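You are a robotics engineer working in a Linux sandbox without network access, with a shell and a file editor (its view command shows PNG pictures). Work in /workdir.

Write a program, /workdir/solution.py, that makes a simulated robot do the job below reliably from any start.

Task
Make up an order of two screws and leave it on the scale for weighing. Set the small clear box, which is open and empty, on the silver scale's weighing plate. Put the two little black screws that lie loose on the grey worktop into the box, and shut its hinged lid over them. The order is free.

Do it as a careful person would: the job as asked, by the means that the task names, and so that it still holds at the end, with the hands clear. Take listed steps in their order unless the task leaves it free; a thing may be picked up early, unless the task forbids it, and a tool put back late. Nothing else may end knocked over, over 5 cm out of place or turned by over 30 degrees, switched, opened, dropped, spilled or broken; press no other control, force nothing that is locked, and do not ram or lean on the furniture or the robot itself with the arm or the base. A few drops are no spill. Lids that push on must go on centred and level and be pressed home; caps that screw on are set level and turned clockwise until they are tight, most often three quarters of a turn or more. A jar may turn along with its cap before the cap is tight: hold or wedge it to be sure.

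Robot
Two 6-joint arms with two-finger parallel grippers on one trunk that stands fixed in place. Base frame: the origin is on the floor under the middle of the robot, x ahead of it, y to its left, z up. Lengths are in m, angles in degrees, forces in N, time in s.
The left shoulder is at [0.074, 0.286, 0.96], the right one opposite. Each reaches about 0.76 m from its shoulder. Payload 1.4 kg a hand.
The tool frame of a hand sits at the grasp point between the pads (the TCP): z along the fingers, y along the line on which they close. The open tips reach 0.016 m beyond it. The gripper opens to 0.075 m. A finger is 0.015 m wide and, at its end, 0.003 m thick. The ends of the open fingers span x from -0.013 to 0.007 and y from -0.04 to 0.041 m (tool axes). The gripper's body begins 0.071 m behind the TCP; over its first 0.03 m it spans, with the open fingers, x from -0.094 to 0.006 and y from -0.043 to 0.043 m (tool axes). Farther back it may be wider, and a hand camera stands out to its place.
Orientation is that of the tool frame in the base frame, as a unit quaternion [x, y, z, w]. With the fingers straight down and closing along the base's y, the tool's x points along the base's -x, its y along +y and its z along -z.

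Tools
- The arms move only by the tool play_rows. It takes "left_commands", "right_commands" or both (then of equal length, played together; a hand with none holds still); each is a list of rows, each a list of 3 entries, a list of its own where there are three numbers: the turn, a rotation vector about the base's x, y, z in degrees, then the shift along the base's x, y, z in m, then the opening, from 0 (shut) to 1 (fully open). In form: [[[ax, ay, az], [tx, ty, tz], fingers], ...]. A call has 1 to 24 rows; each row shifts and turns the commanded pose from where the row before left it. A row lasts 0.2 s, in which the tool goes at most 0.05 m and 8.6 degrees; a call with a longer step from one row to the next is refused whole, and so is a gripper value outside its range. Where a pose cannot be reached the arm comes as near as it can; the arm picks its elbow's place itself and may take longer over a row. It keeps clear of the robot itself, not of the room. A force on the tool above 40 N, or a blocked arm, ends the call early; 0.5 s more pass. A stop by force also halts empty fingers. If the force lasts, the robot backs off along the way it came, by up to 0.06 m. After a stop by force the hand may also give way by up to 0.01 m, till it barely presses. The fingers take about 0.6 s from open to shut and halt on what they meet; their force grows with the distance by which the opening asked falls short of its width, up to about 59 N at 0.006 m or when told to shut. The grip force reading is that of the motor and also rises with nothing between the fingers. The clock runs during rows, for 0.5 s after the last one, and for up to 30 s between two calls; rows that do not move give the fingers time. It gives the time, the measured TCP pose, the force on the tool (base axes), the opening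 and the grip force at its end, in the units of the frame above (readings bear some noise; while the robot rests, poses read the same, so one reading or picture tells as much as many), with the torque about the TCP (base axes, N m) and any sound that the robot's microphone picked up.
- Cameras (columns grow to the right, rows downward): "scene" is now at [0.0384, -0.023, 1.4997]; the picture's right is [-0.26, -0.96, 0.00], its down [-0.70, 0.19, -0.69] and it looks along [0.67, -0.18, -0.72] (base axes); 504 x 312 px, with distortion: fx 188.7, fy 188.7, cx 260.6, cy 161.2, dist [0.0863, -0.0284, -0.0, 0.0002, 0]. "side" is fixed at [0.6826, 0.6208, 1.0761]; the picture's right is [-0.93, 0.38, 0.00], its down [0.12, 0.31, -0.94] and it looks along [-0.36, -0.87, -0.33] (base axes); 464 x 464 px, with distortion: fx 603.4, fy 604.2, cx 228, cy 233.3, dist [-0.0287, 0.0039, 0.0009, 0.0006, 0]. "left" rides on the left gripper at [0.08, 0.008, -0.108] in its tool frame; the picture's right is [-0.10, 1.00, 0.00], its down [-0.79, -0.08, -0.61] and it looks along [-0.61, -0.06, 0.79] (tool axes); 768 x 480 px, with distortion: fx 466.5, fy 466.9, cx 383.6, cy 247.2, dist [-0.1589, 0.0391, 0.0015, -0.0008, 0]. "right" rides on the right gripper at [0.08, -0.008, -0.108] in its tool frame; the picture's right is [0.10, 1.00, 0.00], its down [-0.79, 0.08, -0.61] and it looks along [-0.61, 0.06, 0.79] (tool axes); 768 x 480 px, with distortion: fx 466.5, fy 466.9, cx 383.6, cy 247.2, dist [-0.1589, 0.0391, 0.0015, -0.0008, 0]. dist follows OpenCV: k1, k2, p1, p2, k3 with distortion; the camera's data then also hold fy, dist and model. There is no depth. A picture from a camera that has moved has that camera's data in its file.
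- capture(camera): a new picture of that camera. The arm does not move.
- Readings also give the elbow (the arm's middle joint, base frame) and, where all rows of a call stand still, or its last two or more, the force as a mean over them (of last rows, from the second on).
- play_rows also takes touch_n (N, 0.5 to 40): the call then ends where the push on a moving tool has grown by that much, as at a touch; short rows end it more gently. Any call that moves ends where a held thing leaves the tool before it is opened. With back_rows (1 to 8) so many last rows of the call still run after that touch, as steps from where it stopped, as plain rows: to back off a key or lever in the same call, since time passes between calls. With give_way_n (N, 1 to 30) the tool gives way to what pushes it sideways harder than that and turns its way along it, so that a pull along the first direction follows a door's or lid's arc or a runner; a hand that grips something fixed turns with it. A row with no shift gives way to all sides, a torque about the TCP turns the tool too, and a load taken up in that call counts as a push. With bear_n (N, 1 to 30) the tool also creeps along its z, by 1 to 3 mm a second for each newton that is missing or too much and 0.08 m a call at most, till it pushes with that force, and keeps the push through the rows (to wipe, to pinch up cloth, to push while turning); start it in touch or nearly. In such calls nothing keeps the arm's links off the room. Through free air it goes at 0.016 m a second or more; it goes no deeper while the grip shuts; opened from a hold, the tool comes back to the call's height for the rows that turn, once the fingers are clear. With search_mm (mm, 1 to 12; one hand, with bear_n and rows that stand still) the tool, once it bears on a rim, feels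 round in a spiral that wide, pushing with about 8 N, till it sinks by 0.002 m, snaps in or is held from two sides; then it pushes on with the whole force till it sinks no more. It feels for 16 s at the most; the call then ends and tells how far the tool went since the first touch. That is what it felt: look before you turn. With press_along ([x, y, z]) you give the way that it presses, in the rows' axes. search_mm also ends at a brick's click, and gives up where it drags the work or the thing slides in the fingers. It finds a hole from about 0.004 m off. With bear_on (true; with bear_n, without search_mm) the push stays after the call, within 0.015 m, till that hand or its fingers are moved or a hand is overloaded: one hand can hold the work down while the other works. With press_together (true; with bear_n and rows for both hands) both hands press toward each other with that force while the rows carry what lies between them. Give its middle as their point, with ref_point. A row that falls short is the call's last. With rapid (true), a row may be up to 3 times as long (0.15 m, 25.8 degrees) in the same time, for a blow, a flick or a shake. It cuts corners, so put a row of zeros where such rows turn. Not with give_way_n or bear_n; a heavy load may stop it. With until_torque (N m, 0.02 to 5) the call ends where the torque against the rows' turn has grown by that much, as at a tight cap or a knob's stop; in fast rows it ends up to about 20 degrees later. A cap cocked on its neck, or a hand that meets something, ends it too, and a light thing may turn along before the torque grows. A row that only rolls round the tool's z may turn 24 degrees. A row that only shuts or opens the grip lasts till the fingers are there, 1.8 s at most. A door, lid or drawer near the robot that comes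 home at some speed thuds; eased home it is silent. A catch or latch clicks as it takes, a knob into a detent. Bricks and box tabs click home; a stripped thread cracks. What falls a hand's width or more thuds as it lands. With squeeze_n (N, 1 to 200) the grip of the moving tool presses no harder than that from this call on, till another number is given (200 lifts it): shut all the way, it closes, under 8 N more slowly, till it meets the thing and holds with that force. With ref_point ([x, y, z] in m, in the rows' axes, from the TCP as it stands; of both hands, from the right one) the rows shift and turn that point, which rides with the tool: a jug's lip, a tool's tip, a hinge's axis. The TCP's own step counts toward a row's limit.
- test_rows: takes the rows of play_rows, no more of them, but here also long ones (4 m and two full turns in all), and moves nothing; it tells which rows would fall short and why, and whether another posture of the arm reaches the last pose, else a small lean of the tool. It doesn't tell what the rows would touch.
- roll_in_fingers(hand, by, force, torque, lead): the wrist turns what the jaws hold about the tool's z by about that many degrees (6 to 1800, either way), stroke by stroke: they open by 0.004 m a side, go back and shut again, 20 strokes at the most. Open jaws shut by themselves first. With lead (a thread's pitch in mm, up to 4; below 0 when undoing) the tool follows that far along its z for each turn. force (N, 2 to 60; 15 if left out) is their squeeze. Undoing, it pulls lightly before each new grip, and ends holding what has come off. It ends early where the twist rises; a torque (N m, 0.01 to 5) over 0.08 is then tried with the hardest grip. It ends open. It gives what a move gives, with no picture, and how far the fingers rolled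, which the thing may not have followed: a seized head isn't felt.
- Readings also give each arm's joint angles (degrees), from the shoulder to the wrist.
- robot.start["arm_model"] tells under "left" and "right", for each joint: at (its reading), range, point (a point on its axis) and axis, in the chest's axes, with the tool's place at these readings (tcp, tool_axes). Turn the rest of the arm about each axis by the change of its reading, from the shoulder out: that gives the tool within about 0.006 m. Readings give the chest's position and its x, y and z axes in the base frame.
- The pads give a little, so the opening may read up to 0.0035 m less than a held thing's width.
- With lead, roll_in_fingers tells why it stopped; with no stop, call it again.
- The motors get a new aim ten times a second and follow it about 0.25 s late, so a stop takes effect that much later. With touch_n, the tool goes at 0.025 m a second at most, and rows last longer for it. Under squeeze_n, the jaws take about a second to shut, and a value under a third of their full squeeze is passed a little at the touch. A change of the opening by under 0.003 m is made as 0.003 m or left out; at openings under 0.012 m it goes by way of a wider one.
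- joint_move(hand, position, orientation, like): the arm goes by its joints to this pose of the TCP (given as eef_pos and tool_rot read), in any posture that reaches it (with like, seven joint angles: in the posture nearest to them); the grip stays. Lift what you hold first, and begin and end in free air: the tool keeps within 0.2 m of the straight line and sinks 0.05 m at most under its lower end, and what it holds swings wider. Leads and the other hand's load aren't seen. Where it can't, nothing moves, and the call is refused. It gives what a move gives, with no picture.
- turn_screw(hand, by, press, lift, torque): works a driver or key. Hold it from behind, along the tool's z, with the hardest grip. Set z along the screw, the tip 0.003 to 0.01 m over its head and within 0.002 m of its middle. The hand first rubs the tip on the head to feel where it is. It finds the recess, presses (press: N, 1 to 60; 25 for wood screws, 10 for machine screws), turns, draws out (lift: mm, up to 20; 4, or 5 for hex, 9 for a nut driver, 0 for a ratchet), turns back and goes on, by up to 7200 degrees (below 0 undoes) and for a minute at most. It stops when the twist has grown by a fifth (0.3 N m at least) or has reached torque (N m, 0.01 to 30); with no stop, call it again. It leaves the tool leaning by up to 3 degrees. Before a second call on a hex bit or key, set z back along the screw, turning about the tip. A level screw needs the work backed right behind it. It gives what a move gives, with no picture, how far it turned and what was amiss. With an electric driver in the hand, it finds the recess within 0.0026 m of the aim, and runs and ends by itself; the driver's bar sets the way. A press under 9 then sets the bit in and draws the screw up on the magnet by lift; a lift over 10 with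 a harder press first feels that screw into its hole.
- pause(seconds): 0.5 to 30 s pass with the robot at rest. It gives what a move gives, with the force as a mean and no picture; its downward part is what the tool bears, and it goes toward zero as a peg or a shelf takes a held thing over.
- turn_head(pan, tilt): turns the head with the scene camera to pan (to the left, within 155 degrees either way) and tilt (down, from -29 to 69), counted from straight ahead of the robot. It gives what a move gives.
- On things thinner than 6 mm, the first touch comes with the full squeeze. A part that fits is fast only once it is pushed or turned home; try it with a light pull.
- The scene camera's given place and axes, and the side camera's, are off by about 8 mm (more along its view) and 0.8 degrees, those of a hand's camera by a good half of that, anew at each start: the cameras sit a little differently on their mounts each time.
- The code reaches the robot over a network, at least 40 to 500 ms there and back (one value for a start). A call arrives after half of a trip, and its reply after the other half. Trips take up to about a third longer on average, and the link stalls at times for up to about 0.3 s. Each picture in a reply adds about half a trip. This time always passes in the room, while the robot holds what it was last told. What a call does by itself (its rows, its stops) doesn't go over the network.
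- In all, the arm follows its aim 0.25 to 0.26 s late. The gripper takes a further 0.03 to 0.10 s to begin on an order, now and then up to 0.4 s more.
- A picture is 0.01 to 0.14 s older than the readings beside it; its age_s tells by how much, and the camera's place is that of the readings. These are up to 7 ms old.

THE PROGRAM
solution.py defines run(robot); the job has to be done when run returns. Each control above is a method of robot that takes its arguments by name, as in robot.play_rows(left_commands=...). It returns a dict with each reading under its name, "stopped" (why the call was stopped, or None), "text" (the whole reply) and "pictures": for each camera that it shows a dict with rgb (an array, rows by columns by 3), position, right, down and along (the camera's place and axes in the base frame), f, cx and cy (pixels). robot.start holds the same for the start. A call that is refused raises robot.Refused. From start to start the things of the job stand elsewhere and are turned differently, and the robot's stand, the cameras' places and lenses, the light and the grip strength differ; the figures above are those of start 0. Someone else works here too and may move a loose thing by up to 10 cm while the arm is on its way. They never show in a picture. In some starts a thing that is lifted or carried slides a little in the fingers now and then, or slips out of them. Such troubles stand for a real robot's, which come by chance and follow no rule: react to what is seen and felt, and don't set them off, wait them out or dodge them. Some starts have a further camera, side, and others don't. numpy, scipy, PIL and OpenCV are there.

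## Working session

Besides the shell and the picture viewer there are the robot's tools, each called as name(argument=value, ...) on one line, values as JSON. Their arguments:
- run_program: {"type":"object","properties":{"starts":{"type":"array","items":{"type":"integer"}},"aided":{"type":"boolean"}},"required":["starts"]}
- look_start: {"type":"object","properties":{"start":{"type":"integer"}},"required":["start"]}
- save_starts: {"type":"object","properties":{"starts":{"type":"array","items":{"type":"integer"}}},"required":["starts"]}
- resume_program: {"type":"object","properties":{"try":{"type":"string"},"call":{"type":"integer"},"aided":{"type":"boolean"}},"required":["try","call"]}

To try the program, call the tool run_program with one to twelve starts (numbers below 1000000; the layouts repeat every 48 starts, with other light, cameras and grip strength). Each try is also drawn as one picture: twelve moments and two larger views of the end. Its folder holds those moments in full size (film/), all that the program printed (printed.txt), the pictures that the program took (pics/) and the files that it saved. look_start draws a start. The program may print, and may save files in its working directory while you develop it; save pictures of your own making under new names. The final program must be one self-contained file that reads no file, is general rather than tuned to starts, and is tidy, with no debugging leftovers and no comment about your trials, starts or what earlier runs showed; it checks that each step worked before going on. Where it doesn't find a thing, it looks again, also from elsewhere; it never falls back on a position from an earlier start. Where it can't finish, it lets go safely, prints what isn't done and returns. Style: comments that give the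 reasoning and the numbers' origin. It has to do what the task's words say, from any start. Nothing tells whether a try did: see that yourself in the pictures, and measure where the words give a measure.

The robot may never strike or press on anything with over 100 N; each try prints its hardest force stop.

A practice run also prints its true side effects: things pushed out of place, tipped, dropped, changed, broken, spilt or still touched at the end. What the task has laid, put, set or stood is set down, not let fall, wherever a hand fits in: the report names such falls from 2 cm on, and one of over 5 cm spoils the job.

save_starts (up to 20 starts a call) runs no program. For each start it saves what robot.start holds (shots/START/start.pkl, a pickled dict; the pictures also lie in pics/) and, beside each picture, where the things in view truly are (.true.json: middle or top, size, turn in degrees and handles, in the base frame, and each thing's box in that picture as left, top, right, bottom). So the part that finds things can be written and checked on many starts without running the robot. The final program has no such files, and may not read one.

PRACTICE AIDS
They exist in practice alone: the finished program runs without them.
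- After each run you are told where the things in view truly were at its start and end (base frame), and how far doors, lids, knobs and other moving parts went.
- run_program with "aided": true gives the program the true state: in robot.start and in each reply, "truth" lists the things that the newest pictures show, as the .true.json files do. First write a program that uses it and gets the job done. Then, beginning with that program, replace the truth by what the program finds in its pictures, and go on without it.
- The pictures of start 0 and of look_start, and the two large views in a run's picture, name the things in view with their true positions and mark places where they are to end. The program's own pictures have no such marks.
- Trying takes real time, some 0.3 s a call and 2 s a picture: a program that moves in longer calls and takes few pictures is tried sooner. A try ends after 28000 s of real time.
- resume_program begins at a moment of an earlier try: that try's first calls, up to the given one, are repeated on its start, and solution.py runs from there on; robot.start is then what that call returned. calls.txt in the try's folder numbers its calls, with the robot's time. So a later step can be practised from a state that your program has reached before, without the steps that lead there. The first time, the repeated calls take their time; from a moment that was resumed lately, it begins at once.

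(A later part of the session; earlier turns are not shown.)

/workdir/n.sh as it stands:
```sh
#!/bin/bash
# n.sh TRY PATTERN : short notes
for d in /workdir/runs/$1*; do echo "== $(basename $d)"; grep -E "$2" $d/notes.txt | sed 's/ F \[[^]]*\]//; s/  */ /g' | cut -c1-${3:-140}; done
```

```bash
cd /workdir && ./n.sh 022 "^T " | sed 's/^T //; s/rel //; s/lean //' | paste - -
```

```text
== 022_start43	#25 -73 40 err 0.1 -1.6 1.4 g1 10.0 0.2 g2 5.3 6.7 ok 1 0 f8
#36 -16 20 err 1.4 -0.2 1.4 g1 4.9 3.5 g2 4.9 3.5 ok 1 0 f4	#47 -42 40 err -0.3 -2.0 1.3 g1 5.3 8.3 g2 5.3 8.3 ok 1 0 f7
#61 -90 28 err -1.8 0.2 1.2 g1 9.9 52.7 g2 9.9 52.7 ok 1 1 f53	#77 -46 20 err -0.1 1.1 1.9 g1 9.9 1.1 g2 4.3 23.3 ok 1 0 f24
#87 30 20 err 0.4 -0.5 0.7 g1 4.9 3.3 g2 4.9 3.3 ok 1 0 f3	#98 4 28 err 0.5 -1.2 0.4 g1 4.8 4.6 g2 4.8 4.6 ok 1 0 f5
#112 -68 20 err -0.2 -0.9 1.8 g1 10.9 7.9 g2 10.9 7.9 ok 1 0 f7	#123 -94 34 err -0.1 -0.1 0.3 g1 9.7 53.7 g2 9.7 53.7 ok 1 1 f54
#137 -46 34 err 1.2 0.2 0.5 g1 9.5 0.6 g2 2.4 0.0 ok 0 0 f0	#149 62 20 err 0.2 -1.4 1.9 g1 10.9 8.6 g2 10.9 8.6 ok 1 0 f9
#162 44 34 err -0.4 -0.6 0.7 g1 5.1 7.7 g2 5.1 7.7 ok 1 0 f8	#173 45 28 err -1.7 0.3 0.6 g1 4.9 5.9 g2 4.9 5.9 ok 1 0 f6
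#185 66 28 err 1.3 1.1 1.1 g1 10.2 0.4 g2 4.9 3.5 ok 1 0 f4	#195 -2 40 err -1.3 0.4 0.6 g1 4.8 5.5 g2 4.8 5.5 ok 1 0 f6
#205 57 20 err -0.3 -0.4 1.6 g1 10.7 5.8 g2 10.7 5.8 ok 1 0 f6	#219 102 28 err -1.4 0.7 0.4 g1 10.7 7.7 g2 10.7 7.7 ok 1 0 f8
#229 117 20 err -0.2 0.1 1.4 g1 10.5 9.0 g2 10.5 9.0 ok 1 0 f8	#242 61 34 err 1.8 -1.9 1.3 g1 10.9 8.8 g2 10.9 8.8 ok 1 0 f9
#252 115 34 err 0.1 -0.5 1.1 g1 10.7 6.9 g2 10.7 6.9 ok 1 0 f7	#263 58 34 err 0.0 -0.6 1.5 g1 9.7 0.6 g2 4.9 4.2 ok 1 0 f4
#277 52 40 err -0.8 1.6 0.4 g1 9.5 0.1 g2 4.4 16.5 ok 1 0 f24	#291 -5 34 err -0.3 0.2 0.8 g1 4.9 2.9 g2 4.9 2.9 ok 1 0 f3
#302 46 28 err -1.2 -0.7 1.6 g1 9.9 0.1 g2 4.8 5.0 ok 1 1 f5	#315 51 34 err -2.1 -1.6 0.5 g1 9.4 0.0 g2 3.7 52.5 ok 1 1 f6
#329 6 20 err -3.1 0.5 1.6 g1 4.9 5.5 g2 4.9 5.5 ok 1 0 f5	#339 -2 20 err 0.6 -0.5 1.3 g1 4.8 5.7 g2 4.8 5.7 ok 1 0 f6
#352 -13 28 err 1.5 0.2 0.4 g1 4.8 6.4 g2 4.8 6.4 ok 1 0 f6	#362 8 28 err 1.1 -0.6 0.9 g1 5.3 4.8 g2 5.3 4.8 ok 1 0 f5
#372 -7 34 err -0.8 -1.1 0.1 g1 4.9 2.8 g2 4.9 2.8 ok 1 0 f3	#382 22 20 err -1.1 -0.3 1.7 g1 4.8 4.8 g2 4.8 4.8 ok 1 0 f5
#393 13 28 err -0.9 0.0 0.7 g1 4.3 55.5 g2 4.3 55.5 ok 0 1 f0	== 022_start8
#23 -48 28 err 0.1 0.7 1.6 g1 10.4 0.0 g2 2.2 0.7 ok 0 0 f1	
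```

```bash
cd /workdir && ls && wc -l src/*.py && cat build.py && cat src/a_base.py
```

```text
build.py
dev.py
exp
lagv.py
mkviews.py
mont.py
n.sh
old
pics
pv.py
runs
shots
solution.py
src
src_v1
start0
summ.py
t1.py
t10.py
t11.py
t12.py
t13.py
t14.py
t15.py
t2.py
t3.py
t4.py
t5.py
t6.py
t7.py
t8.py
t9.py
v
  157 src/a_base.py
  251 src/b_map.py
  288 src/c_find.py
  203 src/d_arm.py
  145 src/e_plan.py
  358 src/f_job.py
   59 src/z_tap.py
 1461 total
import sys,glob
# build.py [final] | [exp file] [resume_try call]
a=sys.argv[1:]
parts=[open(f).read() for f in sorted(glob.glob('/workdir/src/[a-y]_*.py'))]
if a and a[0]=='final':
    open('/workdir/solution.py','w').write(''.join(parts)); sys.exit()
exp=open(a.pop(0)).read() if a and a[0].endswith('.py') else 'main = run\n'
res=(a[0],int(a[1])) if a else None
open('/workdir/solution.py','w').write(''.join(parts)+'\n\n'+exp+f'\nRESUME={res!r}\n'+open('/workdir/src/z_tap.py').read())
from functools import lru_cache
from itertools import product
from typing import NamedTuple

import cv2
import numpy as np
from scipy.ndimage import map_coordinates
from scipy.optimize import minimize
from scipy.spatial.transform import Rotation

UP = np.array([0.0, 0.0, 1.0])
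TOP = 0.78
TIP = np.array([0.006, 0.0, 0.016])
FINGER = np.array([[6, 10.9, -20], [6, 6.7, -8], [6, 4.7, 4], [6, 2.5, 16], [6, 0, 16],
                   [-5, 0, 16], [-15.7, 0, 5], [-24.1, 0, -7]]) * 1e-3


def turn(vector):
    """Rotation matrix of a rotation vector in degrees."""
    return cv2.Rodrigues(np.radians(np.asarray(vector, float)))[0]


def turn_of(matrix):
    """Rotation vector, in degrees, of a rotation matrix."""
    return Rotation.from_matrix(matrix).as_rotvec(degrees=True)


def norm(vector):
    return float(np.linalg.norm(vector))


def wrap(angle, period=360.0):
    return (angle + period / 2) % period - period / 2


def blur(image, sigma):
    return cv2.GaussianBlur(image, (0, 0), sigma)


def disc(radius):
    return cv2.getStructuringElement(cv2.MORPH_ELLIPSE, (2 * radius + 1,) * 2)


def cross(a, b):
    return np.array([a[1] * b[2] - a[2] * b[1], a[2] * b[0] - a[0] * b[2], a[0] * b[1] - a[1] * b[0]])


def angle_about(axis, a, b):
    """Angle that turns a into b about the axis."""
    a, b = a - axis * (a @ axis), b - axis * (b @ axis)
    return np.degrees(np.arctan2(axis @ cross(a, b), a @ b))


def attitude(heading, lean=0.0, bank=0.0):
    return turn([0, 0, heading]) @ turn([bank, 0, 0]) @ turn([0, -lean, 0]) @ np.diag([-1.0, 1.0, -1.0])


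class Kinematics:
    """One arm's joints, from the robot's own arm model (its third entry is a dummy joint)."""

    JOINTS = [0, 1, 3, 4, 5, 6]

    def __init__(self, model, chest):
        self.at = np.array(model["at"])[self.JOINTS]
        self.range = np.array(model["range"])[self.JOINTS]
        self.points = np.array(model["point"])[self.JOINTS] + chest
        axes = np.array(model["axis"])[self.JOINTS]
        self.axes = axes / np.linalg.norm(axes, axis=1)[:, None]
        self.tcp = np.array(model["tcp"]) + chest
        self.tool = Rotation.from_matrix(np.array(model["tool_axes"]).T).as_matrix()
        roll_point, roll_axis = self.points[5], self.axes[5]
        self.wrist = roll_point + roll_axis * ((self.points[4] - roll_point) @ roll_axis)

    def links(self, joints):
        """How each link has moved from the model's posture, as (rotation, shift)."""
        rotation, shift, moves = np.eye(3), np.zeros(3), []
        for point, axis, change in zip(self.points, self.axes, joints - self.at):
            step = turn(axis * change)
            shift, rotation = shift + rotation @ (point - step @ point), rotation @ step
            moves.append((rotation, shift))
        return moves

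    def forward(self, joints):
        rotation, shift = self.links(joints)[-1]
        return rotation @ self.tcp + shift, rotation @ self.tool

    def inverse(self, tcp, tool):
        """Joint angles (elbow up) for a tool pose; beyond the arm's length, those of the stretched arm."""
        axes, points, pitch_axis = self.axes, self.points, self.axes[1]
        total = tool @ self.tool.T
        wrist = tcp + total @ (self.wrist - self.tcp)
        swing = angle_about(axes[0], self.wrist - points[0], wrist - points[0])
        back = turn(-swing * axes[0])
        wrist, total = back @ (wrist - points[0]) + points[0], back @ total
        roll_axis = total @ axes[5]
        yaw_axis = cross(pitch_axis, roll_axis) * np.sign(cross(pitch_axis, axes[5]) @ axes[4])
        pitch = angle_about(pitch_axis, axes[4], yaw_axis)
        pitched = turn(pitch * pitch_axis)
        yaw = angle_about(axes[4], axes[5], pitched.T @ roll_axis)
        roll = angle_about(axes[5], axes[4], turn(-yaw * axes[4]) @ pitched.T @ total @ axes[4])
        spans = np.array([wrist - pitched @ (self.wrist - points[3]) - points[1],
                          points[2] - points[1], points[3] - points[2]])
        goal, upper, fore = spans - np.outer(spans @ pitch_axis, pitch_axis)
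        cosine = (goal @ goal - upper @ upper - fore @ fore) / (2 * norm(upper) * norm(fore))
        bend = angle_about(pitch_axis, upper, fore)
        elbow = np.sign(bend) * np.degrees(np.arccos(np.clip(cosine, -1, 1))) - bend
        shoulder = angle_about(pitch_axis, upper + turn(elbow * pitch_axis) @ fore, goal)
        return self.at + [swing, shoulder, elbow, pitch - shoulder - elbow, yaw, roll]

    def weight_moments(self, joints):
        """Rough moments (N m) of the arm's own weight about its joints."""
        moves = self.links(joints)
        masses = [(2, 1.2, (self.points[2] + self.points[3]) / 2), (3, 0.8, self.points[4]),
                  (5, 0.9, self.wrist + 0.06 * self.tool[:, 2])]
        moments = np.zeros(6)
        for link, mass, centre in masses:
            centre = moves[link][0] @ centre + moves[link][1]
            for j in range(link + 1):
                arm = centre - moves[j][0] @ self.points[j] - moves[j][1]
                axis = moves[j][0] @ self.axes[j]
                moments[j] += 9.8 * mass * (arm[0] * axis[1] - arm[1] * axis[0])
        return moments


class Calibration:
    """What lies between one arm's readings and the truth."""

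    SPREAD = np.r_[[1.5, 1.0, 1.0, 2.5, 2.5, 2.5], [0.1, 0.1, 0.5, 0.5], [0.5] * 3, [0.0003, 0.0003, 0.0006]]

    def __init__(self, kinematics, picture, tcp, tool):
        self.kinematics = kinematics
        place, axes = camera_pose(picture)
        self.given_place, self.given_axes = tool.T @ (place - tcp), tool.T @ axes
        self.tip_seen = (TIP - self.given_place) @ self.given_axes
        self.errors = np.zeros(len(self.SPREAD))

    def slack(self, moments, errors):
        return errors[:6] + np.r_[0, errors[6:10], 0] * moments

    def mount(self, errors=None):
        errors = self.errors if errors is None else errors
        axes = self.given_axes @ turn(errors[10:13])
        return TIP - axes @ (self.tip_seen + errors[13:16]), axes

    def true_pose(self, tcp, tool):
        joints = self.kinematics.inverse(tcp, tool)
        return self.kinematics.forward(joints + self.slack(self.kinematics.weight_moments(joints), self.errors))

    def joints_for(self, tcp, tool):
        """What the joints read when the tool truly has this pose."""
        joints = self.kinematics.inverse(tcp, tool)
        return joints - self.slack(self.kinematics.weight_moments(joints), self.errors)


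def camera_pose(picture):
    axes = np.array([picture["right"], picture["down"], picture["along"]], float).T
    return np.array(picture["position"], float), Rotation.from_matrix(axes).as_matrix()
```

```bash
cd /workdir && cat src/d_arm.py src/e_plan.py
```

```text
FULL_GAP = 0.075
HANDLES = 0.014
FRICTION = np.array([0.22, 0.0, 0.1, 0.3, 0.25, 0.25])
# Tool axes: x, y beyond the pad's face, z.
FINGER_HULL = np.array([(6, 2.5, 16), (-5, 2.5, 16), (6, 4.7, 4), (-16, 4, 5), (6, 6.7, -8), (-24, 6, -7),
                        (6, 11, -20), (-42, 9, -15), (6, 19, -34), (-65, 14, -32), (8, 27, -48), (8, 27, -66),
                        (-100, 20, -55)]) * 1e-3
# Tool axes: x, y, z, radius.
BODY_HULL = np.array([(x, y, z, 0) for x in (-100, 6) for y in (-45, 45) for z in (-70, -110)]
                     + [(88, 0, -117, 25)]) * 1e-3


class Stuck(Exception):
    """The job can't go on."""


class Setback(Exception):
    """A step went wrong; the job takes stock and tries again."""


class Pose(NamedTuple):
    """Where the fingertips are, how the hand stands (see attitude) and how far it is open."""
    tip: np.ndarray
    heading: float
    lean: float
    bank: float = 0.0
    gap: float = FULL_GAP

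    @property
    def tool(self):
        return attitude(self.heading, self.lean, self.bank)

    def shifted(self, by):
        return self._replace(tip=self.tip + by)

    def raised(self, by):
        return self.shifted(by * UP)

    def backed(self, by):
        return self.shifted(-by * self.tool[:, 2])

    def steps_to(self, goal, pace, turn_pace=7.0):
        """Evenly spaced poses from this one (left out) to the goal, all with the goal's gap."""
        turned = norm(turn_of(goal.tool @ self.tool.T))
        count = int(max(norm(goal.tip - self.tip) / pace, turned / turn_pace)) + 1
        return [Pose(*(a + (b - a) * (k + 1) / count for a, b in zip(self[:4], goal)), goal.gap) for k in range(count)]


def block_distance(points, middle, half):
    return (np.abs(points - middle) - half).max(-1)


class Room:
    """What the arms must keep clear of: the worktop, the scale, the cabinet and the box."""

    def __init__(self):
        self.scale = self.cabinet = self.box = None
        self.lid = LID_OPEN

    def height_over(self, points, mind_box):
        spare = points[:, 2] - TOP
        if self.scale:
            spare = np.minimum(spare, np.maximum(scale_distance(self.scale, points), points[:, 2] - PLATE))
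        if self.box and mind_box:
            local, (_, out, high) = self.box.to_local(points), lid_point(self.lid, LID_WIDTH)
            tray = block_distance(local, 0, [*BOX_HALF, BOX_HEIGHT])
            lid = block_distance(local, [0, (out + HINGE[1]) / 2, 0], [BOX_HALF[0], abs(out - HINGE[1]) / 2, high])
            spare = np.minimum(spare, np.minimum(tray, lid) - 0.001)
        return spare

    def before_cabinet(self, points):
        if self.cabinet is None:
            return np.ones(len(points))
        return -self.cabinet.to_local(points)[:, 0] - HANDLES


class Arm:
    """Moves one hand's fingertips to true places, and takes its pictures."""

    def __init__(self, robot, name, room):
        self.robot, self.name, self.room, self.reply = robot, name, room, robot.start
        self.side = 1 if name == "left" else -1
        self.kinematics = Kinematics(robot.start["arm_model"][name], np.array(robot.start["chest position"]))
        self.calibration = Calibration(self.kinematics, robot.start["pictures"][name], *self.reading())
        self.shoulder = self.kinematics.points[0]
        self.aim = self.reading()
        self.lag_errors = np.zeros((2, 6))
        self.offset = np.zeros(3)
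        self.load = np.zeros((0, 3))
        self.pose = self.measured()
        self.parking = Pose(np.array([0.28, 0.30 * self.side, 0.96]), 0, 0)

    def reading(self):
        return (np.array(self.reply[self.name + "_eef_pos"]),
                Rotation.from_quat(self.reply[self.name + "_tool_rot"]).as_matrix())

    def gap(self):
        return self.reply[self.name + "_finger_gap"]

    def measured(self):
        """The hand's true pose, as far as readings and calibration tell it."""
        tcp, tool = self.calibration.true_pose(*self.reading())
        heading, bank, pitch = Rotation.from_matrix(tool * [-1, 1, -1]).as_euler("ZXY", degrees=True)
        return Pose(tcp + tool @ TIP + self.offset, heading, -pitch, bank, self.gap())

    def bearing(self, point):
        """The heading that points from the shoulder to this point."""
        return np.degrees(np.arctan2(*(point - self.shoulder)[1::-1]))

    def joints_for(self, pose):
        return self.calibration.joints_for(pose.tip - self.offset - pose.tool @ TIP, pose.tool)

    def spare(self, pose, mind_box=True):
        """How much room a pose leaves: over the things below, before the cabinet, and in the joints' ranges."""
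        tool, joints = pose.tool, self.joints_for(pose)
        finger = FINGER_HULL + [0, pose.gap / 2, 0]
        local = np.r_[finger, finger * [1, -1, 1], BODY_HULL[:, :3]] - TIP
        radii = np.r_[np.zeros(2 * len(finger)), BODY_HULL[:, 3]] + 0.04 * np.linalg.norm(local, axis=1)
        wrist = pose.tip + tool @ (self.kinematics.tool.T @ (self.kinematics.wrist - self.kinematics.tcp) - TIP)
        motor = wrist - 0.07 * self.kinematics.links(joints)[4][0] @ self.kinematics.axes[4]
        points = np.r_[np.r_[local, self.load] @ tool.T + pose.tip, [wrist, motor]]
        radii = np.r_[radii, np.zeros(len(self.load)), 0.05, 0.052]
        limits = np.r_[joints - self.kinematics.range[:, 0], self.kinematics.range[:, 1] - joints]
        return np.array([(self.room.height_over(points, mind_box) - radii).min(),
                         (self.room.before_cabinet(points) - radii).min(),
                         0.001 * min(limits.min(), (joints[2] - 25) / 2)])

    def strain(self, *poses, mind_box=False):
        """A cost: nothing with 10 mm and 10 degrees to spare, and steeply more once there is too little."""
        spare = np.min([self.spare(pose, mind_box) for pose in poses], axis=0) / 0.01
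        return float(np.sum(3 * np.clip(1 - spare, 0, None) ** 2 + 30 * np.clip(-spare, 0, None)))

    def follow(self, goals, pace=0.03, push=0.0, **options):
        """Take the hand through these poses in straight lines."""
        kinematics = self.kinematics
        joints = kinematics.inverse(*self.reading())
        lag = kinematics.inverse(*self.aim) - joints
        rows, last = [], self.measured()
        for goal in goals:
            for pose in last.steps_to(goal, pace):
                wanted = self.joints_for(pose)
                friction = FRICTION + 0.075 * np.abs(kinematics.weight_moments(wanted))
                limits = np.sort([-friction, friction] + self.lag_errors, axis=0)
                lag, joints = np.clip(lag + 6 * (wanted - joints), *limits), wanted
                rows += self.rows_to(*kinematics.forward(joints + lag), pose.gap)
            last = goal
        self.pose = last
        self.play(rows, **options)
        trailing = joints + lag - kinematics.inverse(*self.reading())
        if not push:
            self.lag_errors += 0.4 * (lag == limits) * np.clip(trailing - limits, -0.6, 0.6)

    def rows_to(self, tcp, tool, gap):
        shift, rotation = tcp - self.aim[0], turn_of(tool @ self.aim[1].T)
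        count = int(max(norm(shift) / 0.049, norm(rotation) / 8.5)) + 1
        self.aim = tcp, tool
        return [[(rotation / count).tolist(), (shift / count).tolist(), float(np.clip(gap / FULL_GAP, 0, 1))]] * count

    def play(self, rows, **options):
        for first in range(0, len(rows), 24):
            self.reply = self.robot.play_rows(**{self.name + "_commands": rows[first:first + 24]}, **options)
            if self.reply["stopped"]:
                self.aim = self.reading()
                self.pose = self.measured()._replace(gap=self.pose.gap)
                raise Setback(self.reply["stopped"])

    def settle(self, goal, within=0.0015, pace=0.01):
        """Go to a pose near by, and correct till the fingertips rest within that distance of it."""
        for _ in range(5):
            self.follow([goal], pace)
            if norm(self.measured().tip - goal.tip) < within:
                break

    def route(self, goal, margin=0.015):
        """A straight way to the goal, bent up or back wherever it would come too near to something."""
        start = self.measured()
        needed = np.minimum(np.minimum(self.spare(start), self.spare(goal)) - 0.001, [margin, margin, 0.005])
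        way = []
        for pose in start.steps_to(goal, 0.02):
            for _ in range(30):
                short = self.spare(pose) < needed
                if short[0]:
                    pose = pose.raised(0.004)
                elif short[1]:
                    pose = pose.shifted(-0.004 * self.room.cabinet.axes[:, 0])
                elif short[2] and self.joints_for(pose)[2] < 45:
                    pose = pose.shifted(-0.004 * turn([0, 0, self.bearing(pose.tip)])[:, 0])
                else:
                    break
            way.append(pose)
        return way

    def travel(self, goal, pace=0.03):
        self.follow(self.route(goal), pace)

    def grip(self, gap, **options):
        self.pose = self.pose._replace(gap=gap)
        self.play(self.rows_to(*self.aim, gap), **options)

    def picture(self):
        return self.robot.capture(camera=self.name)["pictures"][self.name]


LEANS = {20: 0, 28: 0.1, 12: 0.1, 34: 0.4, 40: 0.9, 45: 1.6}
PAN_HALF = np.array([0.070, 0.070])
PINCH_HEIGHT = 0.006
WALL, LENGTH = 0.0018, 0.062
FOLD_BANK = 30
FOLD_SHIFT = np.array([0.0, 0.013, 0.0])
TOO_COSTLY = 25


class Plan(NamedTuple):
    cost: float
    arm: Arm = None
    pose: Pose = None
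    goal: object = None


def cheapest(plans, strain):
    """The plan whose own cost and strain add up least; strains are only worked out while they can matter."""
    best = Plan(TOO_COSTLY)
    for plan in sorted(plans, key=lambda p: p.cost):
        if plan.cost >= best.cost:
            break
        cost = plan.cost + strain(plan)
        if cost < best.cost:
            best = plan._replace(cost=cost)
    return best


def facing(arm, point, direction):
    """Of the two headings along a line, the one that points away from the shoulder."""
    return arm.bearing(point) + wrap(direction - arm.bearing(point), 180)


def ahead(heading):
    return turn([0, 0, heading])[:, 0]


def working_strain(plan, *more, mind_box=False):
    """The strain of working at a pose, and of the pose 35 mm back from which the hand looks at it."""
    return plan.arm.strain(plan.pose.raised(0.01), plan.pose.backed(0.035), *more, mind_box=mind_box)


def carried(pose, box, stand):
    """The hand's pose when the box that it holds has gone to its new stand."""
    return pose._replace(tip=stand.to_world(box.to_local(pose.tip)), heading=pose.heading + wrap(stand.yaw - box.yaw))


def box_grips(arm, box):
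    """The ways to hold the box: cost, where the fingertips go, heading, opening, and the width held."""
    along, across = facing(arm, box.point, box.yaw), facing(arm, box.point, box.yaw + 90)
    for back in (0.003, 0.022):
        yield 40 * back, box.to_world([0, -BOX_HALF[1], PINCH_HEIGHT]) - back * ahead(along), along, 0.02, WALL
    for end in (-BOX_HALF[0], BOX_HALF[0]):
        yield 0.6, box.to_world([end, 0, PINCH_HEIGHT]) - 0.003 * ahead(across), across, 0.02, WALL
    for back in (0.003, 0.011, 0.018) if ahead(across) @ box.axes[:, 1] < 0 else (0.003,):
        yield 0.6 + 80 * back, box.to_world([0, 0, 0.003]) - back * ahead(across), across, FULL_GAP, LENGTH


def plan_carry(arms, box, stand):
    """A grip on the box; its lean must suit both places, as the box is to stay level."""
    plans = []
    for arm in arms:
        for (own_cost, tip, heading, gap, width), (lean, cost) in product(box_grips(arm, box), LEANS.items()):
            pose = Pose(tip, heading, lean, gap=gap)
            sideways = max(abs(wrap(p.heading - arm.bearing(p.tip))) for p in (pose, carried(pose, box, stand)))
            plans.append(Plan(own_cost + cost + (sideways / 70) ** 2, arm, pose, width))

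    def strain(plan):
        return working_strain(plan) + working_strain(plan._replace(pose=carried(plan.pose, box, stand)))
    return cheapest(plans, strain)


def plan_reach(arms, point, gap, heading=None):
    """Bring the fingertips to a point on the plate, as upright as the arm's length allows."""
    plans = [Plan(cost, arm, Pose(point, arm.bearing(point) if heading is None else facing(arm, point, heading), lean, gap=gap))
             for arm, (lean, cost) in product(arms, LEANS.items())]
    return cheapest(plans, working_strain)


def slid(box):
    """Where the box stands once the fingers have pushed its lid upright."""
    return Place(*box.to_world(FOLD_SHIFT), box.yaw)


def fold_pose(level, box, gap):
    """The hand rolled about the tip of the finger at the box's front wall, lifting the one behind the lid."""
    side = np.sign(level.tool[:, 1] @ box.axes[:, 1])
    pose = level._replace(bank=side * FOLD_BANK, gap=gap)
    front = box.to_world([box.to_local(level.tip)[0], -BOX_HALF[1] - 0.001, 0])
    return pose._replace(tip=front + side * pose.tool[:, 1] * gap / 2)


def plan_fold(arms, box):
    """Take the box's front wall and the open lid's edge, 65 mm apart, between the fingers."""
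    middle = box.to_world([0, 0.0155, 0])
    plans = []
    for arm, (lean, cost) in product(arms, LEANS.items()):
        heading = facing(arm, middle, box.yaw)
        pose = Pose(middle - 0.002 * ahead(heading), heading, lean)
        plans.append(Plan(cost + (wrap(heading - arm.bearing(middle)) / 50) ** 2, arm, pose))
    return cheapest(plans, lambda plan: working_strain(
        plan, *(fold_pose(plan.pose, slid(box), 0.045).raised(by) for by in (0.01, 0.03))))


def on_pan(scale, box, margin):
    corners = scale.to_local(box.to_world(rectangle(BOX_HALF, 0))) - PAN_MIDDLE
    return bool((np.abs(corners[:, :2]) < PAN_HALF - margin).all())


def plan_stand(arms, scale, box):
    """Where on the pan the box should stand: near the middle, and so that all later steps can be reached."""
    stands = []
    for x, y in product((0, -0.014, -0.028), (-0.028, -0.014, 0, 0.014, 0.028)):
        point = scale.to_world(PAN_MIDDLE + [x, y, 0])
        filling = sum(plan_reach([arm], point, 0.013).cost for arm in arms) / 2
        for stand in (Place(*point, yaw) for yaw in range(0, 360, 15)):
            if on_pan(scale, stand, 0.008) and on_pan(scale, slid(stand), 0.008):
                off = norm((stand.point + slid(stand).point) / 2 - scale.to_world(PAN_MIDDLE))
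                stands.append(Plan(filling + (off / 0.022) ** 2 + abs(wrap(stand.yaw - box.yaw)) / 200, goal=stand))

    def strain(plan):
        folding = plan_fold(arms, plan.goal).cost
        return folding + (plan_carry(arms, box, plan.goal).cost if folding < TOO_COSTLY else 0)
    return cheapest(stands, strain)


def screw_grip(screw, heading, lean, bank, endwise):
    """The pose in which the pads' lowest part meets the screw."""
    slope = np.tan(np.radians(lean))
    back = (min(0.0022 / slope, 0.011) - 0.0022 * slope) / 2
    point = screw.to_world([0 if endwise else -0.003, 0, 0])
    return Pose(point - back * ahead(heading), heading, lean, bank, 0.026 if endwise else 0.02)


def plan_screw(arms, screw):
    """Take a screw across its axis if the arm can; else a little askew or banked, or end to end."""
    plans = []
    for arm, (lean, cost), askew, bank, endwise in product(arms, LEANS.items(), (0, -10, 10, -20, 20),
                                                           (0, -10, 10, -20, 20), (False, True)):
        heading = facing(arm, screw.point, screw.yaw + askew + 90 * endwise)
        cost += (askew / (9 if endwise else 13)) ** 2 + (bank / 13) ** 2 + 4 * endwise + norm(screw.point - arm.shoulder) * 3
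        plans.append(Plan(cost, arm, screw_grip(screw, heading, lean, bank, endwise), endwise))
    return cheapest(plans, lambda plan: working_strain(plan, mind_box=True))
```

```bash
cd /workdir && cat src/f_job.py; cat src/z_tap.py; cat exp/p1.py
```

```text
# Left hand's fingertips, heading, lean and gap; the right hand's are mirrored.
SURVEY = [((0.33, 0.20, 0.96), 0, -5, 0.075), ((0.42, 0.22, 0.92), 0, 15, 0.03), ((0.40, 0.12, 0.93), -15, 0, 0.01)]
LOOKOUTS = [np.array([x, y, TOP]) for x in (0.40, 0.53, 0.66) for y in (-0.24, -0.08, 0.08, 0.24)]
SURE_BOX = 0.45
SAME_BOX = 0.35
SURE_SCREW = 0.87
SCREWS = 2
FLOOR = 0.003
MOST_STEPS = 30
LID_ANGLES = range(0, 151, 10)


def feasible(plan, what):
    if plan.cost >= TOO_COSTLY:
        raise Stuck(f"no arm can reach to {what}")
    return plan


class Job:
    def __init__(self, robot):
        self.robot, self.room = robot, Room()
        self.arms = [Arm(robot, name, self.room) for name in ("right", "left")]
        self.map = WorktopMap([arm.calibration for arm in self.arms])
        self.expected_box = np.array([0.53, -0.15, TOP])
        self.expected_screw = LOOKOUTS[4]
        self.taken_from = None
        self.loose, self.inside = [], []
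        self.lifted = self.released = self.folds = 0
        self.filled = self.shut = False

    def work(self):
        self.survey()
        for _ in range(MOST_STEPS):
            try:
                if self.room.box is None:
                    self.seek_box()
                elif not self.box_on_plate():
                    self.set_box_on_plate()
                elif not self.filled:
                    self.fill_box()
                elif not self.shut:
                    self.shut_lid()
                else:
                    return
            except Setback as setback:
                note('SETBACK', setback, truth=True)
                self.withdraw()
        raise Stuck("too many steps went wrong")

    def box_on_plate(self):
        box = self.room.box
        return box is not None and box.point[2] == PLATE and on_pan(self.room.scale, box, 0)

    # Moving and looking

    def park(self, arm):
        if norm(arm.pose.tip - arm.parking.tip) > 0.01:
            arm.travel(arm.parking._replace(gap=arm.pose.gap), 0.04)

    def bring(self, arm, pose):
        """Take one hand to a pose, with the other out of its way, and look from there."""
        if arm is not self.arm:
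            self.park(self.arm)
        self.arm = arm
        arm.travel(pose, 0.035)
        return self.look()

    def look(self):
        arm = self.arm
        view = View(arm.picture(), arm.calibration, arm.gap())
        self.map.add(view)
        arm.offset = np.zeros(3)
        if view.matches >= 40:
            arm.offset = view.place + view.axes @ arm.calibration.tip_seen - arm.measured().tip
        note('look', arm.name[0], view.matches, arm.offset * 1000, truth=True)
        return view

    def rise(self, height):
        """Lift the hand straight up till it has truly got that high: short lifts can stick."""
        arm = self.arm
        now = arm.measured()
        if now.tip[2] < height:
            arm.settle(now._replace(gap=arm.pose.gap).raised(height - now.tip[2]), 0.005)

    def withdraw(self):
        """Put back whatever the hand holds, and lift it clear."""
        arm = self.arm
        for _ in range(3):
            try:
                if self.taken_from and arm.gap() > 0.0008:
                    arm.travel(self.taken_from.raised(0.015), 0.02)
                    arm.follow([self.taken_from.raised(-0.002)], 0.006, push=True)
                self.let_go()
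                return
            except Setback:
                continue

    def let_go(self):
        """Open just enough to free a screw or the box's wall (wider, the fingers would jam in the box), and rise."""
        arm = self.arm
        if arm.pose.gap == 0:
            arm.grip(min(arm.gap() + 0.008, FULL_GAP) if arm.gap() > 0.004 else 0.012, squeeze_n=200)
        self.taken_from, arm.load = None, np.zeros((0, 3))
        self.rise(PLATE + 0.04)

    def lookouts(self, spots):
        """Pictures of these spots in turn, each from both arms where they can see it."""
        for spot in spots:
            for arm in sorted(self.arms, key=lambda arm: norm(arm.shoulder - spot)):
                heading = arm.bearing(spot)
                poses = (Pose(np.r_[(spot - back * ahead(heading))[:2], TOP + 0.13], heading, 0, gap=gap)
                         for back, gap in ((0.03, 0.012), (0.06, 0.012), (0.11, FULL_GAP), (0.16, FULL_GAP)))
                pose = next((pose for pose in poses if arm.strain(pose) < 1), None)
                if pose and spot[1] * arm.side > -0.15:
                    yield self.bring(arm, pose)

    def search_from(self, point):
        return self.lookouts([point] + sorted(LOOKOUTS, key=lambda spot: norm(spot - point)))

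    # Finding the things

    def survey(self):
        views, room = [], self.room
        self.park(self.arms[1])
        for arm in self.arms:
            shots = []
            for tip, heading, lean, gap in SURVEY:
                arm.follow([Pose(np.array(tip) * [1, arm.side, 1], heading * arm.side, lean, gap=gap)], 0.045)
                shots.append((arm.picture(), arm.calibration, arm.gap()))
            quality = measure_fingertips([View(*shot) for shot in shots])
            note('tips', round(quality, 2))
            views += [View(*shot) for shot in shots]
            self.park(arm)
        self.map.begin(views)
        room.scale = find_scale(views)
        room.cabinet = find_cabinet(views, room.scale)
        self.spot_box(views[:3])
        for view in views:
            self.spot_loose_screws(view)
        note([v.matches for v in views], 'scale', room.scale, 'cab', room.cabinet, 'box', room.box, 'scr', *self.loose)

    def spot_box(self, views):
        """Look for the box anywhere in these pictures, on the worktop or on the scale."""
        room = self.room
        corners = room.scale.to_world(rectangle(SCALE_HALF, 0))[:, :2]
        found = find_box(views, WORK_LOW, WORK_HIGH, TOP, angle=room.lid)
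        found = [box for box in found if scale_distance(room.scale, box.point) > 0 < room.before_cabinet(box.point[None])[0]]
        if all(box.score < SURE_BOX for box in found):
            found = find_box(views, corners.min(0), corners.max(0), PLATE, angle=room.lid)
            found = [box for box in found if scale_distance(room.scale, box.point) < 0]
        note('spot_box', *found[:2])
        if found and found[0].score >= SURE_BOX:
            room.box = found[0]

    def seek_box(self):
        for view in self.search_from(self.expected_box):
            self.spot_box([view])
            if self.room.box:
                return
        raise Stuck("the box wasn't found")

    def check_box(self, view, reach=0.015, lids=None):
        """Measure the box anew from close by, and note the screws that show in it."""
        room = self.room
        self.expected_box = room.box.point
        box, lid = refind_box([view], room.box, reach, lids or (room.lid,))
        note('box', box, lid)
        if box.score < SAME_BOX:
            room.box = None
            raise Setback("the box isn't where it was")
        room.box, room.lid = box, lid
        self.count_screws(view)
        return box

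    def count_screws(self, view):
        """Walls and glare may hide a screw but never add one, so the largest count stands."""
        box = self.room.box
        if self.lifted:
            seen = spot_screws(view, box.point[2] + FLOOR, lambda points: (np.abs(box.to_local(points)[:, :2]) < BOX_HALF).all(1))
            note('inside', *seen)
            if len(seen) >= len(self.inside):
                self.inside = [box.to_local(screw.point) for screw in seen[:self.lifted]]

    def spot_loose_screws(self, view, near=None):
        """Note the sure screws on the worktop and the scale; give the one near a known place, even if it is faint."""
        room = self.room
        speckled = cv2.blur(view.worktop.astype(np.float32), (50, 50))

        def beside_box(points):
            return room.box is None or block_distance(room.box.to_local(points)[:, :2], 0, BOX_HALF) > 0.001

        def on_worktop(points):
            cells = (points[:, :2] - GRID_POINTS[0, 0, :2]) / GRID
            return ((sample(speckled, cells) > 0.2) & (room.before_cabinet(points) > -HANDLES) & beside_box(points)
                    & ~hidden_by_scale(view, room.scale, points, 0.0))

        def on_scale(points):
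            panel = block_distance(room.scale.to_local(points)[:, :2], [-0.086, -0.017], [0.0125, 0.048])
            return (scale_distance(room.scale, points) < -0.002) & (panel > 0.002) & beside_box(points)

        seen = spot_screws(view, TOP, on_worktop) + (spot_screws(view, PLATE, on_scale) if self.lifted else [])
        for screw in seen:
            same = [s for s in self.loose if norm(s.point - screw.point) < 0.015]
            if screw.score >= max([SURE_SCREW] + [s.score for s in same]):
                self.loose = [s for s in self.loose if s not in same] + [screw]
        return next((screw for screw in seen if near and norm(screw.point - near.point) < 0.025), None)

    # The box

    def set_box_on_plate(self):
        room = self.room
        stand = feasible(plan_stand(self.arms, room.scale, room.box), "carry the box").goal
        plan = plan_carry(self.arms, room.box, stand)
        arm = plan.arm
        note('stand', stand, 'carry', plan)
        box = self.check_box(self.bring(arm, plan.pose.backed(0.035)))
        _, _, grip, width = feasible(plan_carry([arm], box, stand), "the box")
        arm.settle(grip.backed(0.015), 0.002)
        arm.settle(grip, 0.002)
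        note(arm, 'down', grip)
        arm.grip(0.0, squeeze_n=200 if width == WALL else 15)
        note(arm, 'shut', grip)
        if not max(0.0008, width - 0.006) < arm.gap() < width + 0.0025:
            raise Setback("the box isn't gripped as meant")
        self.taken_from = grip = grip._replace(tip=np.r_[grip.tip[:2], arm.measured().tip[2]], gap=0.0)
        corners = np.r_[rectangle(BOX_HALF, 0), [lid_point(room.lid, LID_WIDTH, s * BOX_HALF[0]) for s in (-1, 1)]]
        room.box, arm.load = None, (box.to_world(corners) - grip.tip) @ grip.tool
        down = carried(grip, box, stand)
        try:
            arm.follow([grip.raised(PLATE + 0.012 - box.point[2])], 0.015)
            arm.travel(down.raised(0.015), 0.025)
            note(arm, 'over pan', down)
            arm.follow([down.raised(-0.004)], 0.006, push=True)
            note(arm, 'down', down)
        finally:
            self.expected_box = np.r_[arm.measured().tip[:2], TOP]
        room.box = stand
        self.let_go()
        self.check_box(self.step_back(), 0.02)

    def step_back(self):
        """Look at what lies under the lifted fingertips; the camera sees it best from a little farther back."""
        pose = self.arm.pose
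        return self.bring(self.arm, pose.shifted(-0.0008 * pose.lean * ahead(pose.heading)))

    # The screws

    def fill_box(self):
        if len(self.inside) < SCREWS and (self.released >= SCREWS or not self.loose):
            self.seek_screws()
        if len(self.inside) < SCREWS and self.loose:
            self.pick_screw(min(self.loose, key=lambda s: norm(s.point - self.arm.shoulder) - 5 * s.score))
            self.drop_screw()
        elif max(len(self.inside), self.released) >= SCREWS:
            self.filled = True
        else:
            raise Stuck("a screw wasn't found")

    def seek_screws(self):
        """Look into the box along its length, then over the whole worktop, till a missing screw shows."""
        if self.lifted >= SCREWS:
            plan = feasible(plan_fold(self.arms, self.room.box), "the box")
            self.check_box(self.bring(plan.arm, plan.pose.backed(0.045)))
        views = self.search_from(self.expected_screw)
        while len(self.inside) < SCREWS and not self.loose and (view := next(views, None)):
            self.spot_loose_screws(view)
            self.count_screws(view)

    def pick_screw(self, screw):
        plan = feasible(plan_screw(self.arms, screw), "a screw")
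        note('screw', screw, plan)
        arm, self.expected_screw = plan.arm, screw.point
        seen = self.spot_loose_screws(self.bring(arm, plan.pose.backed(0.035)), screw)
        note('seen', seen)
        self.loose = [s for s in self.loose if all(norm(s.point - t.point) > 0.015 for t in (screw, seen) if t)]
        if seen is None:
            raise Setback("the screw isn't where it was")
        self.loose.append(seen)
        _, _, grip, endwise = again = plan_screw([arm], seen)
        if again.cost > plan.cost + 2 or norm(turn_of(grip.tool @ plan.pose.tool.T)) > 25:
            raise Setback("the screw lies otherwise than it seemed")
        arm.settle(grip.raised(0.009))
        arm.follow([grip.raised(-0.002)], 0.004, push=True)
        note(arm, 'down', grip)
        arm.follow([grip._replace(gap=grip.gap - 0.011).raised(-0.004)] * 2, push=True)
        note(arm, 'half', grip)
        tell(self.robot, cam=arm.name)
        arm.grip(0.0)
        note(arm, 'shut', grip)
        if not (0.007 < arm.gap() < 0.013 if endwise else 0.0015 < arm.gap() < 0.0065):
            raise Setback("the screw isn't gripped as meant")
        self.loose.remove(seen)
        self.lifted += 1
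        self.taken_from = grip._replace(gap=0.0)

    def drop_screw(self):
        arm, room = self.arm, self.room
        along = max((0.012, -0.012), key=lambda x: min([abs(x - other[0]) for other in self.inside] + [1])) if self.inside else (0.012, -0.012)[self.released % 2]
        try:
            arm.follow([self.taken_from.raised(0.022)], 0.01)
            drop = feasible(plan_reach([arm], room.box.to_world([along, 0, 0.006]), 0.0), "the box").pose
            arm.travel(drop.raised(0.032).shifted(-0.015 * ahead(drop.heading)), 0.025)
            box = self.check_box(self.look())
            drop = drop._replace(tip=box.to_world([along, 0, 0.006]) - 0.003 * ahead(drop.heading))
            arm.settle(drop.raised(0.014))
            arm.follow([drop], 0.005)
            note(arm, 'in', drop)
        finally:
            self.expected_screw = np.r_[arm.measured().tip[:2], TOP]
        if arm.gap() < 0.0015:
            raise Setback("the screw has left the fingers")
        self.released += 1
        self.let_go()
        self.check_box(self.step_back())

    # The lid

    def shut_lid(self):
        room = self.room
        plan = feasible(plan_fold(self.arms, room.box), "the lid")
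        arm = plan.arm
        note('fold', plan)
        box = self.check_box(self.bring(arm, plan.pose.backed(0.045)), lids=LID_ANGLES if self.folds else None)
        level = feasible(plan_fold([arm], box), "the lid").pose
        self.folds += 1
        arm.settle(level.raised(0.03), 0.002)
        arm.follow([level], 0.008, push=True)
        note(arm, 'down', level)
        arm.grip(0.06, squeeze_n=2)
        if room.lid > 110:
            arm.grip(0.04)
            note(arm, 'upright', level)
            room.box = box = slid(box)
            arm.grip(0.06)
        clicked = False
        for gap in (0.062, 0.052, 0.044, 0.036, 0.028, 0.022, 0.017):
            arm.follow([fold_pose(level, box, gap)], 0.005, push=True)
            note(arm, f'fold {gap}', arm.pose)
            if clicked := "click" in arm.reply.get("heard", ""):
                break
        arm.follow([fold_pose(level, box, gap + 0.012).shifted(0.003 * (UP - box.axes[:, 1]))], 0.005, squeeze_n=200)
        self.rise(PLATE + 0.05)
        self.check_box(self.bring(arm, level.backed(0.045)), lids=LID_ANGLES)
        self.shut = room.lid <= 10 and (clicked or self.folds > 1)


def run(robot):
    job = Job(robot)
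    try:
        job.work()
    except (Stuck, robot.Refused) as trouble:
        print("Not done:", trouble)
        job.withdraw()
    for arm in job.arms:
        job.park(arm)


import pickle, time, os
np.set_printoptions(precision=1, suppress=True, linewidth=200)
TAP = None
class Tap:
    """dev only: records calls; replays the first calls of an earlier try"""
    def __init__(self, robot, replay=None, upto=0):
        global TAP
        TAP = self; self.loud = False
        self.robot, self.log, self.old, self.upto = robot, [], replay, upto
        self.start = replay[0][2] if replay else robot.start
        self.log.append(('start', {}, self.start))
        self.Refused = robot.Refused if robot is not None else KeyError
    def live(self): return len(self.log) > self.upto
    def __getattr__(self, name):
        def call(**kw):
            if not self.live():
                n, _, reply = self.old[len(self.log)]
                assert n == name, (len(self.log), n, name)
            else:
                if self.robot is None: raise EOFError('log ends')
                reply = getattr(self.robot, name)(**kw)
            self.log.append((name, kw, reply))
            if self.live() or self.loud:
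                extra = [l for l in reply.get('text', '').split('\n') if 'sound' in l.lower() or 'heard' in l.lower()]
                if reply.get('stopped') or extra: out(f"#{len(self.log)-1} !!", reply.get('stopped') or '', *extra)
            return reply
        return call
    def save(self): pickle.dump(self.log, open('log.pkl', 'wb'))
def out(*a):
    if TAP.robot is None: print(*a)
    else: print(*a, file=open('notes.txt', 'a'))
def truth_line(tr):
    out = []
    for t in tr or []:
        if t['name'] == 'clear screw box': out.append(f"box {t['centre']} y{t['yaw']:.0f} t{t['tilt']}")
        if t['name'] == 'screw box lid': out.append(f"lid {t['now']}")
        if t['name'] == 'motor screw' and t['yaw'] not in (-70, -115): out.append(f"scr {t['centre']} y{t['yaw']:.0f}")
    return ' | '.join(out)
def ps(p): return f'({p.point[0]:.4f},{p.point[1]:.4f},{p.yaw:.1f}; {p.score:.2f})'
def fmt(x):
    if isinstance(x, Place): return ps(x)
    if isinstance(x, Plan): return f"<{x.cost:.1f} {x.arm and x.arm.name} {fmt(x.pose)} {fmt(x.goal) if x.goal is not None else ''}>"
    if isinstance(x, Pose): return f"{(x.tip * 1000).round()} h{x.heading:.0f} l{x.lean:.0f} b{x.bank:.0f}"
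    return str(x)
def note(*a, truth=False):
    if not (TAP.live() or TAP.loud): return
    if a and a[0] == 'SETBACK' and TAP.robot is not None: print(f'#{len(TAP.log)-1}', str(a[1])[:70])
    if a and isinstance(a[0], Arm):
        arm, r = a[0], a[0].reply; h = arm.name
        a = (a[1], (arm.measured().tip - (a[2].tip if len(a) > 2 else 0)) * 1000, 'F', r[h + '_contact_force'], 'gap', r[h + '_finger_gap'], r[h + '_finger_force'], *a[3:])
    out(f"#{len(TAP.log)-1}", *map(fmt, a), truth_line(TAP.log[-1][2].get('truth')) if truth else '')
def tell(robot, tag='', cam='side'):
    robot.capture(camera=cam); note(tag, truth=True)
def run(robot):
    tap = Tap(robot, pickle.load(open(f'/workdir/runs/{RESUME[0]}/log.pkl', 'rb')), RESUME[1]) if RESUME else Tap(robot)
    try: main(tap)
    finally: tap.save()
def main(robot):
    rng = np.random.default_rng(int(abs(robot.start['left_eef_pos'][0]) * 1e4))
    j = Job(robot); j.survey(); room = j.room
    screw = max(j.loose, key=lambda s: s.point[1] + (s.score > 0.9)); arm = j.arms[1]; home = screw.point.copy()
    home = np.array([room.scale.point[0] + 0.02, room.scale.point[1] + 0.165, TOP])
    force = lambda: arm.reply['left_finger_force']
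    for trial in range(36):
        try:
            for _ in range(50):
                heading, lean = arm.bearing(screw.point) + rng.uniform(-45, 45), rng.choice([20, 28, 34, 40])
                if arm.strain(Pose(screw.point + 0.01 * UP, heading, lean, gap=0.02), Pose(screw.point, heading, lean, gap=0.02).backed(0.035)) < 1.5: break
            else: return
            v = j.bring(arm, Pose(screw.point, heading, lean, gap=0.02).backed(0.035))
            seen = j.spot_loose_screws(v, screw)
            if seen is None:
                j.loose = []
                for v in j.search_from(screw.point):
                    j.spot_loose_screws(v); c = [s for s in j.loose if norm(s.point - home) < 0.12]
                    if c: screw = c[0]; break
                else: return
                continue
            screw = seen; rel = wrap(screw.yaw - heading); endwise = abs(wrap(rel, 180)) > 45
            grip = screw_grip(screw, heading, lean, 0, endwise)
            arm.settle(grip.raised(0.009)); arm.follow([grip.raised(-0.002)], 0.004, push=True)
            err = (arm.measured().tip - grip.tip) @ turn([0, 0, heading]) * 1000
            st = 0; g1 = (0, 0)
            for g in ((0.0098, 0.0046, 0.0016) if endwise else (0.0046, 0.0016)):
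                try: arm.grip(g)
                except Setback: st = 1
                if not g1[0]: g1 = (arm.gap() * 1000, force())
                if force() > 2.5: break
            g2 = (arm.gap() * 1000, force()); k = len(robot.log)
            ok = False
            if force() > 2.5 and arm.gap() > 0.001:
                up = grip._replace(gap=arm.pose.gap)
                try:
                    arm.follow([up.raised(0.012)], 0.01)
                    new = up._replace(tip=home, heading=arm.bearing(home) + rng.uniform(-35, 35))
                    arm.follow([new.raised(0.014)], 0.02); ok = force() > 2
                    if ok: 
                        arm.follow([new], 0.006, push=True); screw = Place(*(home + 0.003 * ahead(new.heading))[:2], TOP, 0)
                except Setback: st += 2
            out(f'T #{k} rel {rel:.0f} lean {lean} err {err[0]:.1f} {err[1]:.1f} {err[2]:.1f} g1 {g1[0]:.1f} {g1[1]:.1f} g2 {g2[0]:.1f} {g2[1]:.1f} ok {int(ok)} {st} f{force():.0f}')
            arm.grip(0.02); j.rise(TOP + 0.02)
        except Setback as e:
            out('T setback', e); j.rise(TOP + 0.03)
```

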